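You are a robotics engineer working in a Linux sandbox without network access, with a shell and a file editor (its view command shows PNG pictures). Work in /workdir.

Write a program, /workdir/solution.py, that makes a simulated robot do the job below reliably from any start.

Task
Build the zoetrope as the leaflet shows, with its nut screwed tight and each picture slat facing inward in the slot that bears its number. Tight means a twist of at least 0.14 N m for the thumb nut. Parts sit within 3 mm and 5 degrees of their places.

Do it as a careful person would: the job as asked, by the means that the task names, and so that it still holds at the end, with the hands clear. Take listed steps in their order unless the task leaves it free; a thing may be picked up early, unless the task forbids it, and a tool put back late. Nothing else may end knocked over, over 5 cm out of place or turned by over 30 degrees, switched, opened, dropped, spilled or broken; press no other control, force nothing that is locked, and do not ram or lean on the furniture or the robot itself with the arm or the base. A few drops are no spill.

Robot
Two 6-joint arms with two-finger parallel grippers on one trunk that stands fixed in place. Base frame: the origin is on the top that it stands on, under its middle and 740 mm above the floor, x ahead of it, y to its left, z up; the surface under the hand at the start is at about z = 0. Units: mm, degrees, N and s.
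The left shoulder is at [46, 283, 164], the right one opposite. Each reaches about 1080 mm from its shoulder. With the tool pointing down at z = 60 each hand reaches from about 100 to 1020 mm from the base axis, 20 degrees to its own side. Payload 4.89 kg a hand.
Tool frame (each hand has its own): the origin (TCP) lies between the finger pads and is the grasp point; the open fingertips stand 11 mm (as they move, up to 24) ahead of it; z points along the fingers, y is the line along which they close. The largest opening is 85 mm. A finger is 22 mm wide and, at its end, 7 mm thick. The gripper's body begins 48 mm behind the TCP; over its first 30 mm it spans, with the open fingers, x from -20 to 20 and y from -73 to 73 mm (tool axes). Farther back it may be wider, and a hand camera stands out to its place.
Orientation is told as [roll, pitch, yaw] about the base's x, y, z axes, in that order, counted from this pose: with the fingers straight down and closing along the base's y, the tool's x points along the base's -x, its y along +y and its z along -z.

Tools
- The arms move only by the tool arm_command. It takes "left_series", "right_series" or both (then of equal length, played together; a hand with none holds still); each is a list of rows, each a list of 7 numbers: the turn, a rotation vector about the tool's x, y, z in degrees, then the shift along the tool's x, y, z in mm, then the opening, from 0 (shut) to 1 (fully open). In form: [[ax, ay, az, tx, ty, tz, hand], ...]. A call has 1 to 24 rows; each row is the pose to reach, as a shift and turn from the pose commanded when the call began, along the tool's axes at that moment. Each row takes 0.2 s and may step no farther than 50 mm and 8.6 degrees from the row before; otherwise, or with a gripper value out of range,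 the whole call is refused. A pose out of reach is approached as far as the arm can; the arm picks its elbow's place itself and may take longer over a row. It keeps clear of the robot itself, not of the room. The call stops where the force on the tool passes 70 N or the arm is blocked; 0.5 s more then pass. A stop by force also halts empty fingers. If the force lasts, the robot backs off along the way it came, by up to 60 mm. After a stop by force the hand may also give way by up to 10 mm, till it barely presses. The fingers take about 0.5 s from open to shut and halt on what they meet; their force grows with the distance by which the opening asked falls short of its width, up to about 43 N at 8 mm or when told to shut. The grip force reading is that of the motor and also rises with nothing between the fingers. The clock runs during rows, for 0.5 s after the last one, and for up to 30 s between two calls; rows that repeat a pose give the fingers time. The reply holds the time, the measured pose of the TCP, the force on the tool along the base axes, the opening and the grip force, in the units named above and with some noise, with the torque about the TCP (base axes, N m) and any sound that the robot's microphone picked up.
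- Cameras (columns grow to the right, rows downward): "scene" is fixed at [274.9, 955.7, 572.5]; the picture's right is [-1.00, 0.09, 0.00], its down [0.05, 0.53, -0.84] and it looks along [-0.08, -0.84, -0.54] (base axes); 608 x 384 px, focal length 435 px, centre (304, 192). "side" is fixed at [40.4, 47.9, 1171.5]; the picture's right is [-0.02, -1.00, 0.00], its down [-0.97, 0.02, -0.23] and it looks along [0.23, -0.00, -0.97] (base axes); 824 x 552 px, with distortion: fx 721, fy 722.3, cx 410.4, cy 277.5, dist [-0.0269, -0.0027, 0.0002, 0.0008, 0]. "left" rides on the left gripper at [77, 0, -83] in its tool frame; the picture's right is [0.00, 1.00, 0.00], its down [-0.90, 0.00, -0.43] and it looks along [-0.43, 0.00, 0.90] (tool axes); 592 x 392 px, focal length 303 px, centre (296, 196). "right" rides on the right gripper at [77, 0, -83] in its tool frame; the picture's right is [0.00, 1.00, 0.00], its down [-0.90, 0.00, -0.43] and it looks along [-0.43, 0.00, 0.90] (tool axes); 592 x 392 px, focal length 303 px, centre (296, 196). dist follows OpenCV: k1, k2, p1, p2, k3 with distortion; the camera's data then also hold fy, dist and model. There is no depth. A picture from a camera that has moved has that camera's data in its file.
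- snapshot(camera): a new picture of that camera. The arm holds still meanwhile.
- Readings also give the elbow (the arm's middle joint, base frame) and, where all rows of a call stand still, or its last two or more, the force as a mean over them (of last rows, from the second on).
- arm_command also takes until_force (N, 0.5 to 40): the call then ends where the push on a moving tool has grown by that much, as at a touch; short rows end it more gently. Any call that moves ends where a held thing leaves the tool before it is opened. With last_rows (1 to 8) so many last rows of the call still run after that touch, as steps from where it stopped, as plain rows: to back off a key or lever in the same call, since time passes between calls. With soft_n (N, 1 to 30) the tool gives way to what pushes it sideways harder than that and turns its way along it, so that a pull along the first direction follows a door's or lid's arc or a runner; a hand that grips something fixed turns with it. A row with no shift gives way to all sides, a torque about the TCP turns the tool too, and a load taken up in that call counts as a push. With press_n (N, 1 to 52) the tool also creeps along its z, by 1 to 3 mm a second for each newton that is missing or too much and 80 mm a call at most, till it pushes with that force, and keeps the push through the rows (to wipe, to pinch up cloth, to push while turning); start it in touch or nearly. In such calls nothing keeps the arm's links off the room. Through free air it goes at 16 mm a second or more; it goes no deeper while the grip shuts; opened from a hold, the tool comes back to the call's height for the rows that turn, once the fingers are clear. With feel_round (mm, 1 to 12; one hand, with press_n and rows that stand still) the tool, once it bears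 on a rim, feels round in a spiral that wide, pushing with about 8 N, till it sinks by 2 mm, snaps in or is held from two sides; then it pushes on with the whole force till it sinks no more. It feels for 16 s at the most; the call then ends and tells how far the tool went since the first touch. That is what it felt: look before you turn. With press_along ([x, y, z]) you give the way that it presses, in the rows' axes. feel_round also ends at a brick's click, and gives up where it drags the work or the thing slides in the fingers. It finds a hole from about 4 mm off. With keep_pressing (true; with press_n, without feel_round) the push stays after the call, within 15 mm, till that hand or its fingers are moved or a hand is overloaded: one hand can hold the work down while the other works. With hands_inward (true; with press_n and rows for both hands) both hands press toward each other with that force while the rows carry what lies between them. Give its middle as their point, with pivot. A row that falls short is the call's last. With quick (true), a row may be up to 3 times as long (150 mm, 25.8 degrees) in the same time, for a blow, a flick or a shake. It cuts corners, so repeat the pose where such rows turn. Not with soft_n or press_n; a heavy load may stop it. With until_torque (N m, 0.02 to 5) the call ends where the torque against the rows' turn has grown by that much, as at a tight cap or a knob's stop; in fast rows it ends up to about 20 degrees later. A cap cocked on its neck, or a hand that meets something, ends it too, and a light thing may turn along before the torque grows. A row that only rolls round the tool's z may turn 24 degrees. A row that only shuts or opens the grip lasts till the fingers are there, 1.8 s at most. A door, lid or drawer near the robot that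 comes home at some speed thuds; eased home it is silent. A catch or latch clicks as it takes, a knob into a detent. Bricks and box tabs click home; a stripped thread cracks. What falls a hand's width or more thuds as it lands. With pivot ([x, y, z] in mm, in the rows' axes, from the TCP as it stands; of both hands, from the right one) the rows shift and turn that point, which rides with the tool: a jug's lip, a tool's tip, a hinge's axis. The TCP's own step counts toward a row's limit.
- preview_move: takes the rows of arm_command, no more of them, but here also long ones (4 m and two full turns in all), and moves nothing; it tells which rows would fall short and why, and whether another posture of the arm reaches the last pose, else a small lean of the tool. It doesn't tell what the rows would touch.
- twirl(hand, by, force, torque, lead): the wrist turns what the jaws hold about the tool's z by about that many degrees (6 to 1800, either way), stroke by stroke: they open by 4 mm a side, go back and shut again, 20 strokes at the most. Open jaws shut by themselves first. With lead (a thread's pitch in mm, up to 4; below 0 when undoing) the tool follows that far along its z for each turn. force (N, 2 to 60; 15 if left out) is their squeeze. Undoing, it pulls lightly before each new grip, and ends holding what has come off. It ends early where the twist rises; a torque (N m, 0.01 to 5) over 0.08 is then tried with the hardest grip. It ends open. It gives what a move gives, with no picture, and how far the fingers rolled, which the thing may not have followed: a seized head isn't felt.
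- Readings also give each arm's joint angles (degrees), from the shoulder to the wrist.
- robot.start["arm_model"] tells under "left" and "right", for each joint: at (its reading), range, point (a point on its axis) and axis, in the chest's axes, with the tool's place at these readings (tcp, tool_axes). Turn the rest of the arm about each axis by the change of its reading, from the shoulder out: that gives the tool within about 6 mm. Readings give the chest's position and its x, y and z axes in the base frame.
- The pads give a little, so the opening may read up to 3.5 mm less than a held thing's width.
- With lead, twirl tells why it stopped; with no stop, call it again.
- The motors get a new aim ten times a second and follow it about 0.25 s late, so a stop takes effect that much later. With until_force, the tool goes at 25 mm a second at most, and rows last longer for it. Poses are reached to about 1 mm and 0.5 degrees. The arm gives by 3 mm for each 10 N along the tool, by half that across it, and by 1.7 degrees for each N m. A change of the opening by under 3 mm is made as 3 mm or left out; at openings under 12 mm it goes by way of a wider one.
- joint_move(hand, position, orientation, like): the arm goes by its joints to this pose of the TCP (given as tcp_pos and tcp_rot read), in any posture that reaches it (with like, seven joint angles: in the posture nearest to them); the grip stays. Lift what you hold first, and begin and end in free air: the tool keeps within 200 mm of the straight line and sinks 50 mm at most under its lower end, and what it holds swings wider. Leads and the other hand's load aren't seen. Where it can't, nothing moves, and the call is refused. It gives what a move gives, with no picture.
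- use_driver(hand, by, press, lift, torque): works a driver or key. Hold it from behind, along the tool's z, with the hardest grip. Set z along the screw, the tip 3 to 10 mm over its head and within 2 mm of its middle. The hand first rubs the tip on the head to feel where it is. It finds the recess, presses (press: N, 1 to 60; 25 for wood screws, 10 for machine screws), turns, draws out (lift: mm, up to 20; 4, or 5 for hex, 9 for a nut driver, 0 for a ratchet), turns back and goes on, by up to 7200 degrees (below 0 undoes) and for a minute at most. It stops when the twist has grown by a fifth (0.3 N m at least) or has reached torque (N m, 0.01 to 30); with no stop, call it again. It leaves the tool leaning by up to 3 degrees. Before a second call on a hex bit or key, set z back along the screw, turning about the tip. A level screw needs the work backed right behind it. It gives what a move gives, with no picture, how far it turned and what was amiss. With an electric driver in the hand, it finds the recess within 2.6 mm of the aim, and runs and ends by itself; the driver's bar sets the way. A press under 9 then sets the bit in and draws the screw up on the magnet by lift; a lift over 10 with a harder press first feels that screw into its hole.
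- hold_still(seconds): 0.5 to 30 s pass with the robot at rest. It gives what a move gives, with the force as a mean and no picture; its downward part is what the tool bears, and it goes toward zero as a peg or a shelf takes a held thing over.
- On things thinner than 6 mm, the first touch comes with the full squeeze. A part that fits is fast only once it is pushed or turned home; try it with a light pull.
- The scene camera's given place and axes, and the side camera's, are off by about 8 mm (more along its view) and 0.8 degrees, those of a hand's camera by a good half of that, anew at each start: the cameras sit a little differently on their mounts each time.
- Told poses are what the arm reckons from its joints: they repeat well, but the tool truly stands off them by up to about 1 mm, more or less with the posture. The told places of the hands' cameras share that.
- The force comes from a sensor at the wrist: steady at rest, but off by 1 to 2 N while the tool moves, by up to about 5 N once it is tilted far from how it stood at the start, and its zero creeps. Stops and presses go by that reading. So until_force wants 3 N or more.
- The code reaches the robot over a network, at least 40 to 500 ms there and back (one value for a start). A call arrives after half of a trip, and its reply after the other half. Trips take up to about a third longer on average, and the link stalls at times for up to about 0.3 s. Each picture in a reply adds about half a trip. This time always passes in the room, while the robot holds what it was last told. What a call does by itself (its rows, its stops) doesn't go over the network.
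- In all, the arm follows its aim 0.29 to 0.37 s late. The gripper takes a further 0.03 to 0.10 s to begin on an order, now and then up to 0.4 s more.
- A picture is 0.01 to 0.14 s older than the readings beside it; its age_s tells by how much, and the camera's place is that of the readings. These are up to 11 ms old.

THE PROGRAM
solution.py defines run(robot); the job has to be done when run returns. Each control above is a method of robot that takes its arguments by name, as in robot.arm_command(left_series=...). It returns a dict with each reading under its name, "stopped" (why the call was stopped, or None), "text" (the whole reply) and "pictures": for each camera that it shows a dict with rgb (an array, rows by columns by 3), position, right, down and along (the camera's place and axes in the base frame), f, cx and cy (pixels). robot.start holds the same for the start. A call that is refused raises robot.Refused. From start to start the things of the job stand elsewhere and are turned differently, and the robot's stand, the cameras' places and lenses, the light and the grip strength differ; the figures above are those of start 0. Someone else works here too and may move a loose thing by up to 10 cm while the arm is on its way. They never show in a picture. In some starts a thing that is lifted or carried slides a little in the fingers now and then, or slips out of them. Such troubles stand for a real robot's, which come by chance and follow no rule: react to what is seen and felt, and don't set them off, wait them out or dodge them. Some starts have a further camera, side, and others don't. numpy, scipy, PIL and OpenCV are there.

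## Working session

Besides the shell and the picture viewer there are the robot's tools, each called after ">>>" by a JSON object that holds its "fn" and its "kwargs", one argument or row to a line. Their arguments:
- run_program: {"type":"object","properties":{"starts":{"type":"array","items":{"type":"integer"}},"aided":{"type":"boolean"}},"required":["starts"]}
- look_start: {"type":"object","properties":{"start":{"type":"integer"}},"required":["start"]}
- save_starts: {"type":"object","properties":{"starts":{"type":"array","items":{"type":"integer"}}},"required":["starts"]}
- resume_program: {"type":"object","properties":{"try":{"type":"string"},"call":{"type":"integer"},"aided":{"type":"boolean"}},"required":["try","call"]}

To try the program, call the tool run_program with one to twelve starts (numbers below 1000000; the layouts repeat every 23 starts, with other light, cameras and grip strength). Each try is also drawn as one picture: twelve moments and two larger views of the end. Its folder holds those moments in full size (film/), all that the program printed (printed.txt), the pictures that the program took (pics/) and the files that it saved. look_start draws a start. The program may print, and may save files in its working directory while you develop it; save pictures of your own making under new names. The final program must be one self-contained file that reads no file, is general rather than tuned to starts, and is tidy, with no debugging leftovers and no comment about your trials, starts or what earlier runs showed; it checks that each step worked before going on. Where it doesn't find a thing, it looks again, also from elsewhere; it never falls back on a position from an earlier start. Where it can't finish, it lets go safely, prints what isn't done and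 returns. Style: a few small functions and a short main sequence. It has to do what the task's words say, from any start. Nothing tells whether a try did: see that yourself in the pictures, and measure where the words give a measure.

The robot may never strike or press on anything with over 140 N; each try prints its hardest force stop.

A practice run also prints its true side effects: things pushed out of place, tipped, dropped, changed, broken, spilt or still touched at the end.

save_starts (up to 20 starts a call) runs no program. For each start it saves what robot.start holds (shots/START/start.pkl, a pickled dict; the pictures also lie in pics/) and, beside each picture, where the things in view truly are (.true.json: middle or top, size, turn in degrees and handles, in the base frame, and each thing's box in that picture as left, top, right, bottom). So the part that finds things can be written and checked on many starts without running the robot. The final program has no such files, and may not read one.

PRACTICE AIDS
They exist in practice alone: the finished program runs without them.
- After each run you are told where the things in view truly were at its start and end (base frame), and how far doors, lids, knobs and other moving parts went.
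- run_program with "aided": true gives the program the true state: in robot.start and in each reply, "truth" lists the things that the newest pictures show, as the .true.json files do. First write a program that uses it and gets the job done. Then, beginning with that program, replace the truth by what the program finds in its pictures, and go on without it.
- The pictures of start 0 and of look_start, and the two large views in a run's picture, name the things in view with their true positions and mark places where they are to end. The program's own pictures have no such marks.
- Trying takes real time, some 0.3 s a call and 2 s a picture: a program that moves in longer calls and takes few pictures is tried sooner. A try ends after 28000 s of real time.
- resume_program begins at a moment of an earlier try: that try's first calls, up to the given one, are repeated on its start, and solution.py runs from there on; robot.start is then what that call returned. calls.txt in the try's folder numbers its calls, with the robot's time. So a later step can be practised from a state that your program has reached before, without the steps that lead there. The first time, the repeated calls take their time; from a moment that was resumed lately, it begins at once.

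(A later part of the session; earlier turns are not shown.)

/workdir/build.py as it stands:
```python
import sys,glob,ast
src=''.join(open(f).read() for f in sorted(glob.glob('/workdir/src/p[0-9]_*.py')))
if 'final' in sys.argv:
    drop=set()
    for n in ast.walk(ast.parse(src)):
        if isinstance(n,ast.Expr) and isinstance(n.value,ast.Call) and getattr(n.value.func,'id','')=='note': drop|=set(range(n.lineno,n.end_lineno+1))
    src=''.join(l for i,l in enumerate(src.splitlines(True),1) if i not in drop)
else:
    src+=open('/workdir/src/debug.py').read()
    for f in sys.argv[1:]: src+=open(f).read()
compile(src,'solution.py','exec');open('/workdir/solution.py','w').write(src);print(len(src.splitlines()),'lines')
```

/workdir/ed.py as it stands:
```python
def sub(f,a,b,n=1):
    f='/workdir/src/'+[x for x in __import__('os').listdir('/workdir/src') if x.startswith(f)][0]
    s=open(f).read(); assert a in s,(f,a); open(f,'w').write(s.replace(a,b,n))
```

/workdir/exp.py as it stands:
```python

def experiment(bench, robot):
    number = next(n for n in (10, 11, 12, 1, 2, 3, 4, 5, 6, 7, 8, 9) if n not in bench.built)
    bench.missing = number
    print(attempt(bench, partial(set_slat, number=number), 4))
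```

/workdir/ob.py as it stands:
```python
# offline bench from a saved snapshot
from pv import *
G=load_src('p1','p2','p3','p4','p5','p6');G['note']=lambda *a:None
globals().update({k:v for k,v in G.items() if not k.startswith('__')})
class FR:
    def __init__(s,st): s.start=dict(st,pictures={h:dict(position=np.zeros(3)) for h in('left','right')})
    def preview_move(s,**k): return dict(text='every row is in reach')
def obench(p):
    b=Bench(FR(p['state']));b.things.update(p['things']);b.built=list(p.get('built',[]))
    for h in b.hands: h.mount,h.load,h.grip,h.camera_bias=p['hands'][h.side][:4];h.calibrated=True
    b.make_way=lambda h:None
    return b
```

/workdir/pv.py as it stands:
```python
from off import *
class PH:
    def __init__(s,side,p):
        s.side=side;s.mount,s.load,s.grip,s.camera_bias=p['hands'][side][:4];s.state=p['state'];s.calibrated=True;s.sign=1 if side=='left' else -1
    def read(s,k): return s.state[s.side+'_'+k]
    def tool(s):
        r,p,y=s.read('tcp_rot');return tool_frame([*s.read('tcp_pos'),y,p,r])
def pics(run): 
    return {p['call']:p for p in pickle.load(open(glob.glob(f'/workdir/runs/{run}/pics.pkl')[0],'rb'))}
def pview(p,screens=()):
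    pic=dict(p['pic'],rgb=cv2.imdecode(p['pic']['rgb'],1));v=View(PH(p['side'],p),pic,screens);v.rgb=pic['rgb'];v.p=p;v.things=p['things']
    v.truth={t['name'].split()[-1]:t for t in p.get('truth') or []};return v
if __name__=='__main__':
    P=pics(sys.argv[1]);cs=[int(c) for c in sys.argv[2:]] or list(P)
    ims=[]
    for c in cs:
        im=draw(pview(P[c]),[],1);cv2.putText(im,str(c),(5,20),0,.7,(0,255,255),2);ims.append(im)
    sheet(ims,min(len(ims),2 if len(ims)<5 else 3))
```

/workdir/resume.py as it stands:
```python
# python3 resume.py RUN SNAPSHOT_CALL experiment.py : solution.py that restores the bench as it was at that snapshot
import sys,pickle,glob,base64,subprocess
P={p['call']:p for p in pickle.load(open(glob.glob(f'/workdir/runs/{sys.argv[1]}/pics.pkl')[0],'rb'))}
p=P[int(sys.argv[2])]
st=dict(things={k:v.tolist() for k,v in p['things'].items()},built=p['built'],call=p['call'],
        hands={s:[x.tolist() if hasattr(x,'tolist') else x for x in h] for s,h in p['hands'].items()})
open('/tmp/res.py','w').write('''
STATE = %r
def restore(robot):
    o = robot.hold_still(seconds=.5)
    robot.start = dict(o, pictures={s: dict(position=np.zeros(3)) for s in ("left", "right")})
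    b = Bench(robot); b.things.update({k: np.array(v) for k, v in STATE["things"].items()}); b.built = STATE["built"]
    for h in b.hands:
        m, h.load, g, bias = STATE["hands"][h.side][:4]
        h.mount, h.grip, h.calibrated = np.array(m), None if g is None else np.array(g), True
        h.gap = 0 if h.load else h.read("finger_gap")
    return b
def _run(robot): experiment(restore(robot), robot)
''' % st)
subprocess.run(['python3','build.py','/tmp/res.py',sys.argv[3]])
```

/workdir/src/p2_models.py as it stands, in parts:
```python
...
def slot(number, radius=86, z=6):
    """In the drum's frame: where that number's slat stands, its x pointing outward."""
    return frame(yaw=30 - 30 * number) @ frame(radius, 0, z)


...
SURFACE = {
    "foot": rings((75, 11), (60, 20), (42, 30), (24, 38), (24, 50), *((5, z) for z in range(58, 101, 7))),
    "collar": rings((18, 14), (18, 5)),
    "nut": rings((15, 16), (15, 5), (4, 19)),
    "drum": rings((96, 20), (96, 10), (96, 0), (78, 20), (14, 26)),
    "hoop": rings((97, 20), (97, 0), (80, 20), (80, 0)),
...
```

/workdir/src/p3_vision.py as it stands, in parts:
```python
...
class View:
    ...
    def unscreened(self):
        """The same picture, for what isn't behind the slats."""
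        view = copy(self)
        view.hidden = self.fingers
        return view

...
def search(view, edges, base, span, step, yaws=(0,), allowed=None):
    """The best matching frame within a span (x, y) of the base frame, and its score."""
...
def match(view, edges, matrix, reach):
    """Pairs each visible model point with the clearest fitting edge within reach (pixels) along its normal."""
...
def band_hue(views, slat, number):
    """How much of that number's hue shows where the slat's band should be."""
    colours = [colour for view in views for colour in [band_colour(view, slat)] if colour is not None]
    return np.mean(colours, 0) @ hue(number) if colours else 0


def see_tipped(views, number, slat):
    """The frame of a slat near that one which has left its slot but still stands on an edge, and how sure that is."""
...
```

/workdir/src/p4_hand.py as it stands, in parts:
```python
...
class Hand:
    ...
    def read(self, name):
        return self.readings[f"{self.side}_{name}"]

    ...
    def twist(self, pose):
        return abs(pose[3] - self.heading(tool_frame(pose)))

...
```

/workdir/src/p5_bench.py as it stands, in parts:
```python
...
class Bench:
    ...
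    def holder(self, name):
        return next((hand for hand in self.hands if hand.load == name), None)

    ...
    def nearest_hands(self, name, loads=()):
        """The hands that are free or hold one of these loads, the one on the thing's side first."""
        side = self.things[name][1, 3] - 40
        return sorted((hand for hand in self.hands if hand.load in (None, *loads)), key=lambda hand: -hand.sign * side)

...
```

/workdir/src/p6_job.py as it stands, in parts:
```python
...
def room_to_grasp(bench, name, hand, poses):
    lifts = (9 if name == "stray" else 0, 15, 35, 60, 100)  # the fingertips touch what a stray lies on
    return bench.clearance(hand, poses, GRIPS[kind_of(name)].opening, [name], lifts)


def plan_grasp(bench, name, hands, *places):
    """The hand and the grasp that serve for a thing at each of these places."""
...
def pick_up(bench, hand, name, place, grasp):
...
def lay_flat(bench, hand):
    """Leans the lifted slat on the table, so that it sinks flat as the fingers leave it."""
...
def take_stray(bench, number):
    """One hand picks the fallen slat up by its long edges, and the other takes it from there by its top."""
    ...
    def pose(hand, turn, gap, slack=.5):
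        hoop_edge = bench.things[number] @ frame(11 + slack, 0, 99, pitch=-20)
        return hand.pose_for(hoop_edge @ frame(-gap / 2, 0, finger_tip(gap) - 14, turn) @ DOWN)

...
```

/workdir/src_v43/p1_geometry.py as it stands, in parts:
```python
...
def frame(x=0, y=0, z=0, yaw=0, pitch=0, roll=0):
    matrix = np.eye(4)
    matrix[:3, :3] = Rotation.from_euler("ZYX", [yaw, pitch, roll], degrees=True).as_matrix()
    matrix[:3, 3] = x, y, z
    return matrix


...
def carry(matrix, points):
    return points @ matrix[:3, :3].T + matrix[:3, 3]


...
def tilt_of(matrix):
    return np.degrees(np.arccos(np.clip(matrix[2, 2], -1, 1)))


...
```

View /workdir/v/a.png

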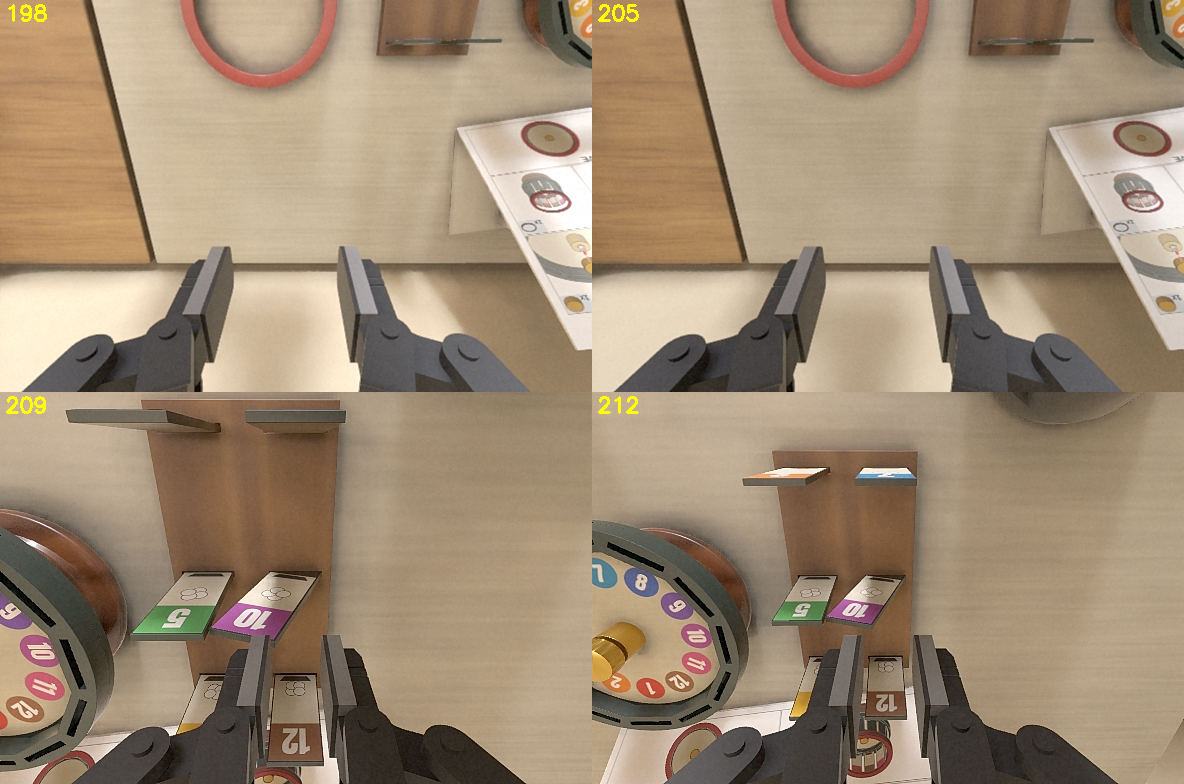

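```bash
cd /workdir && export OMP_NUM_THREADS=1 && cat > /tmp/e.py <<'E'
import sys; sys.path.insert(0,'/workdir')
from ed import sub
sub('p3','''for roll in (*range(-120, -20, 10), *range(30, 121, 10)) for height in (25, 40, 55)]''','''for roll in range(-120, 121, 10) if roll for height in (25, 40, 55)]''')
sub('p3','''and tilt_of(found) > 20]''','''and tilt_of(found) > 6]''')
sub('p3','''    """The frame of a slat near that one which has left its slot but still stands on an edge, and how sure that is."""''',
'''    """The frame of a slat near that one which has tipped sideways but still stands, and how sure that is."""''')
sub('p6','''    """The slat's frame, if it has only tipped onto an edge beside its slot."""''','''    """The slat's frame, if it has only tipped sideways, in or beside its slot."""''')
sub('p6','''    """Picks it up by its faces, clear of a neighbour that it leans on."""
''','''    """Picks it up by its faces: at its top if that is uppermost, else clear of a neighbour that it leans on."""
    if tilt_of(tipped) < 45:
        target = bench.things["drum"] @ slot(number)
        hand, grasp = plan_grasp(bench, number, bench.nearest_hands(number), tipped, target)
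        pick_up(bench, hand, number, tipped, grasp)
        bench.missing = None
        return
''')
sub('p6','''    if bench.holder(number):
        lay_flat(bench, bench.holder(number))
    take_stray(bench, number)
''','''    if bench.missing and bench.holder(number):
        lay_flat(bench, bench.holder(number))
    if bench.missing:
        take_stray(bench, number)
''')
sub('p6','''    return max((room_to_grasp(bench, "stray", hand, [pose]) for pose in poses
                if hand.twist(pose) < 166 and norm(pose[:2] - hand.base[:2]) > 200), default=0)
''','''    room = max((room_to_grasp(bench, "stray", hand, [pose]) for pose in poses if hand.twist(pose) < 166), default=0)
    return min(room, (norm(stray[:2, 3] - hand.base[:2]) - 180) / 7)  # the arm can't fold up further
''')
E
python3 /tmp/e.py; cat tp.py
```

```text
from ob import *
import re,sys
from multiprocessing import Pool
def job(a):
    run,call,n=a;P=pics(run)
    if call not in P: return None
    v=pview(P[call]);o=[c for c in P if c>call+2 and P[c]['side']==P[call]['side'] and abs(P[c]['state'][P[c]['side']+'_tcp_rot'][2])<50 and P[c]['state'][P[c]['side']+'_tcp_pos'][2]<240][:1];t=time.time();scr=[placed(m,SOLID['slat'])[0] for k,m in v.things.items() if isinstance(k,int) and k!=n];vs=[pview(P[c]) for c in [call]+o];f,s=see_tipped(vs,n,v.things[n]);cs=[band_colour(w,f) for w in vs];t=time.time()-t
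    mid=carry(f,np.array([0,0,47.5]))
    tr=[(x['centre'],x['tilt']) for x in v.p['truth'] or [] if 'slat' in x['name'] and x['centre'][2]<110 and (abs(x['centre'][2]-53)>1.5 or x['tilt']>5)]
    return f"{run} #{call} {o} n{n} sup {s:.2f} mid {mid.round(1)} tilt {tilt_of(f):.1f} nz {f[2,0]:.2f} {[None if c is None else round(c@hue(n),2) for c in cs]} TRUE {tr}"
jobs=[]
for r in sorted(glob.glob('runs/035*')+glob.glob('runs/028*')):
    L=open(r+'/log.txt').read().split('\n');seen=set()
    for l in L:
        m=re.match(r'\d+ #(\d+) measure (\d+) .* support (\S+)',l)
        if m and float(m[3])<=.4 and m[2] not in seen: seen.add(m[2]);jobs.append((r.split('/')[1],int(m[1]),int(m[2])))
jobs.append(('035_start122',251,7))
for j in jobs: print(job(j))
```

```bash
cd /workdir && export OMP_NUM_THREADS=1 && cat > /tmp/e.py <<'E'
import sys; sys.path.insert(0,'/workdir')
from ed import sub
sub('p6','''    """Picks it up by its faces: at its top if that is uppermost, else clear of a neighbour that it leans on."""
    if tilt_of(tipped) < 45:
        target = bench.things["drum"] @ slot(number)
        hand, grasp = plan_grasp(bench, number, bench.nearest_hands(number), tipped, target)
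        pick_up(bench, hand, number, tipped, grasp)
        bench.missing = None
        return
''','''    """Picks it up by its faces, clear of a neighbour that it leans on."""
''')
sub('p6','''def lift_tipped(''','''def take_by_top(bench, number, tipped):
    hand, grasp = plan_grasp(bench, number, bench.nearest_hands(number), tipped, bench.things["drum"] @ slot(number))
    pick_up(bench, hand, number, tipped, grasp)
    bench.missing = None


def lift_tipped(''')
sub('p6','''        if tipped is not None:
            lift_tipped(bench, number, tipped)
    if bench.missing and bench.holder(number):
        lay_flat(bench, bench.holder(number))
    if bench.missing:
        take_stray(bench, number)
''','''        if tipped is not None and tilt_of(tipped) < 45:
            return take_by_top(bench, number, tipped)
        if tipped is not None:
            lift_tipped(bench, number, tipped)
    if bench.holder(number):
        lay_flat(bench, bench.holder(number))
    take_stray(bench, number)
''')
E
python3 /tmp/e.py; cat > tp2.py <<'E'
from ob import *
import re,sys
def job(run,call,n,P):
    cs=sorted(c for c in P if c<=call)[-2:];vs=[pview(P[c]) for c in cs];v=vs[0]
    f,s=see_tipped(vs,n,v.things[n]);mid=carry(f,np.array([0,0,47.5]))
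    tr=[(x['centre'],x['tilt']) for x in vs[1].p['truth'] or [] if 'slat' in x['name'] and x['centre'][2]<110 and (abs(x['centre'][2]-53)>1.5 or x['tilt']>5)]
    if s>.45 or any(t[0][2]>25 for t in tr): print(f"{run} #{call} n{n} sup {s:.2f} mid {mid.round(1)} tilt {tilt_of(f):.1f} hue {band_hue(vs,f,n):.2f} TRUE {tr}",flush=True)
N=0
for r in sorted(glob.glob('runs/04[238]*')):
    L=open(r+'/log.txt').read().split('\n');seen=set();P=None
    for l in L:
        m=re.search(r'STEP slat (\d+)|slat (\d+) is not in',l)
        if m: n=int(m[1] or m[2])
        m=re.match(r'\d+ #(\d+) found stray .* tipped',l)
        if m and n not in seen and 'n' in dir():
            seen.add(n);P=P or pics(r.split('/')[1]);job(r[5:],int(m[1]),n,P);N+=1
print(N)
E
sed -i 's/^N=0/N=0;n=None/; s/and .n. in dir()/and n/' tp2.py; python3 tp2.py
```

```text
043_start138 #208 n11 sup 0.45 mid [170.2 -95.6  56.3] tilt 7.3 hue -0.26 TRUE [([101.0, -165.0, 2.0], 90)]
043_start139 #227 n12 sup 0.51 mid [371.7 248.6  70.9] tilt 88.0 hue 1.17 TRUE [([431.0, 286.0, 2.0], 90)]
043_start141 #255 n10 sup 0.93 mid [316.  387.2  26.3] tilt 105.2 hue 0.84 TRUE [([315.0, 384.0, 30.0], 105)]
043_start141 #363 n12 sup 0.58 mid [422.6 298.1  63.2] tilt 87.6 hue 1.78 TRUE [([442.0, 381.0, 2.0], 90)]
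043_start142 #363 n12 sup 0.91 mid [404.4 433.1  10. ] tilt 89.7 hue 0.63 TRUE [([402.0, 427.0, 18.0], 90)]
043_start142 #544 n6 sup 0.59 mid [ 421.5 -105.8   29.9] tilt 90.8 hue 0.45 TRUE [([418.0, -102.0, 37.0], 90)]
043_start147 #208 n11 sup 0.41 mid [ 178.  -128.9   48.7] tilt 41.6 hue 0.30 TRUE [([173.0, -123.0, 53.0], 56)]
043_start148 #189 n10 sup 0.45 mid [325.6 262.3  32.8] tilt 14.7 hue -0.19 TRUE [([272.0, 340.0, 21.0], 90)]
043_start148 #304 n11 sup 0.68 mid [ 261.  -106.9   33.4] tilt 9.9 hue 0.94 TRUE [([264.0, -107.0, 21.0], 90)]
043_start148 #544 n4 sup 0.74 mid [ 231.2 -103.7   29.7] tilt 90.0 hue 0.92 TRUE [([228.0, -101.0, 37.0], 90)]
043_start148 #706 n8 sup 0.91 mid [314.4 -77.4  38.2] tilt 90.5 hue 0.80 TRUE [([315.0, -79.0, 37.0], 90)]
043_start149 #330 n3 sup 0.79 mid [410.9 282.6  58.1] tilt 21.5 hue 1.05 TRUE [([411.0, 282.0, 55.0], 24)]
048_start144 #212 n10 sup 0.79 mid [262.4 267.5  61.9] tilt 16.5 hue 0.97 TRUE [([265.0, 268.0, 55.0], 18)]
23
```

```bash
cd /workdir && export OMP_NUM_THREADS=1 && cat > /tmp/e.py <<'E'
import sys; sys.path.insert(0,'/workdir')
from ed import sub
sub('p6','''(home @ frame(x))).unscreened()
             for x, height in ((-10, 150), (-40, 210))]''','''(home @ frame(x, -hand.sign * y))).unscreened()
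             for x, y, height in ((-10, 0, 150), (-40, 80, 190))]''')
sub('p3','''    on_edge = [(found, support) for found, support in fits if abs(found[2, 0]) < .2 and tilt_of(found) > 6]
    found, support = max(on_edge, key=lambda pair: pair[1], default=(slat, 0))
    return found @ inv(middle), support
''','''    standing = [(tipped, support) for found, support in fits for tipped in [found @ inv(middle)]
                if abs(tipped[2, 0]) < .2 and tilt_of(tipped) > 6 and carry(tipped, SURFACE["slat"])[:, 2].min() > -8]
    return max(standing, key=lambda found: found[1], default=(slat, 0))
''')
E
python3 /tmp/e.py; for s in 149 147 142; do grep "is not in its rack" runs/043_start$s/log.txt | cut -c1-60 | tr '\n' ';'; echo; done; python3 resume.py 048_start144 205 exp.py
```

```text
541 #240 TROUBLE slat 1 is not in its rack [0 0];681 #323 TROUBLE slat 3 is not in its rack [0 0];1032 #518 TROUBLE slat 9 is not in its rack [0 0];
440 #201 TROUBLE slat 11 is not in its rack [0 0];626 #255 TROUBLE slat 11 is not in its rack [0 0];815 #309 TROUBLE slat 11 is not in its rack [0 0];1000 #363 TROUBLE slat 11 is not in its rack [0 0];1188 #417 TROUBLE slat 11 is not in its rack [0 0];
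490 #184 TROUBLE slat 10 is not in its rack [0 0];825 #356 TROUBLE slat 12 is not in its rack [0 0];1212 #537 TROUBLE slat 6 is not in its rack [0 0];
1557 lines
```

>>> {"fn": "resume_program", "kwargs": {
  "try": "048_start144",
  "call": 205,
  "aided": true
}}

```text
start 144: the program ran to its end; ended at 454 s after 21 calls; force stops 0; side effects: none; picture: runs/049_start144/film.png
truly, at the start (base frame, mm): zoetrope foot middle [296.0, 66.0, 50.0], turned -72.0 degrees; steel collar middle [128.0, 89.0, 7.0], turned -79.0 degrees; slotted drum middle [276.0, 429.0, 13.0], turned -94.0 degrees; picture slat middle [265.0, -96.0, 53.0], turned -90.0 degrees; picture slat middle [170.0, 216.0, 53.0], turned -90.0 degrees; picture slat middle [360.0, 216.0, 53.0], turned -90.0 degrees; picture slat middle [170.0, -96.0, 53.0], turned -90.0 degrees; picture slat middle [265.0, 216.0, 53.0], turned -90.0 degrees; picture slat middle [360.0, -96.0, 53.0], turned -90.0 degrees; picture slat middle [170.0, 280.0, 53.0], turned -90.0 degrees; picture slat middle [265.0, -160.0, 53.0], turned -90.0 degrees; picture slat middle [360.0, -160.0, 53.0], turned -90.0 degrees; picture slat middle [265.0, 280.0, 53.0], turned -90.0 degrees; picture slat middle [170.0, -160.0, 53.0], turned -90.0 degrees; picture slat middle [360.0, 280.0, 53.0], turned -90.0 degrees; red hoop middle [317.0, -342.0, 10.0], turned -125.0 degrees
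truly, at the end (base frame, mm): zoetrope foot middle [295.0, 65.0, 50.0], turned -72.0 degrees; slotted drum middle [295.0, 65.0, 77.0], turned -90.0 degrees; picture slat middle [265.0, -96.0, 53.0], turned -90.0 degrees; picture slat middle [170.0, 216.0, 53.0], turned -90.0 degrees; picture slat middle [360.0, 216.0, 53.0], turned -90.0 degrees; picture slat middle [170.0, -96.0, 53.0], turned -90.0 degrees; picture slat middle [265.0, 217.0, 53.0], turned -90.0 degrees; picture slat middle [360.0, -96.0, 53.0], turned -90.0 degrees; picture slat middle [170.0, 280.0, 53.0], turned -90.0 degrees; picture slat middle [265.0, -160.0, 53.0], turned -90.0 degrees; picture slat middle [360.0, -160.0, 53.0], turned -90.0 degrees; picture slat middle [295.0, 148.0, 117.0], turned 0.0 degrees; picture slat middle [170.0, -160.0, 53.0], turned -90.0 degrees; picture slat middle [360.0, 280.0, 53.0], turned -90.0 degrees; red hoop middle [317.0, -342.0, 10.0], turned -125.0 degrees; thumb nut middle [295.0, 65.0, 100.0], turned 80.0 degrees
None
```

```bash
cd /workdir && grep -E "chose (free|take|hand|lift)|closed|TROUBLE|found stray|lower|truth" runs/049_start144/log.txt | cut -c1-190 | head -14
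```

```text
427 #7 found stray <[265.4 267.8 55.3 -0.53 -1.62 18.3]> tipped 0.77 TRUE [[[265.0 268.0 55.0] -90.0 18]]
427 #8 chose take the slat left [264.3 255.4 92.8 -90.0 18.3 1.71] cost 19.4 room 6.96
443 #12 closed 10 4.10 28.2 [-3.10 -0.80 1.10]
443 #13 truth-in-hand 10 [-0.03 0.17 0.33] tilt 19 18.1 at [264.0 255.8 92.9] gap 4.10
443 #13 pic closed
444 #15 truth-in-hand 10 [-0.07 0.30 -0.20] tilt 18 18.2 at [263.6 256.0 148.4] gap 4.10
449 #17 truth-in-hand 10 [-0.18 0.23 0.10] tilt 0 0.14 at [295.6 150.7 195.6] gap 4.10
452 #19 lower 10 [0 0] short 0.30
```

```bash
cd /workdir && export OMP_NUM_THREADS=1 && python3 - <<'E'
import sys; sys.path.insert(0,'/workdir')
from ed import sub
sub('p6','for z in range(24, 73, 8) for point','for z in range(8, 89, 8) for point')
E
python3 build.py drops.py
```

```text
1563 lines
```

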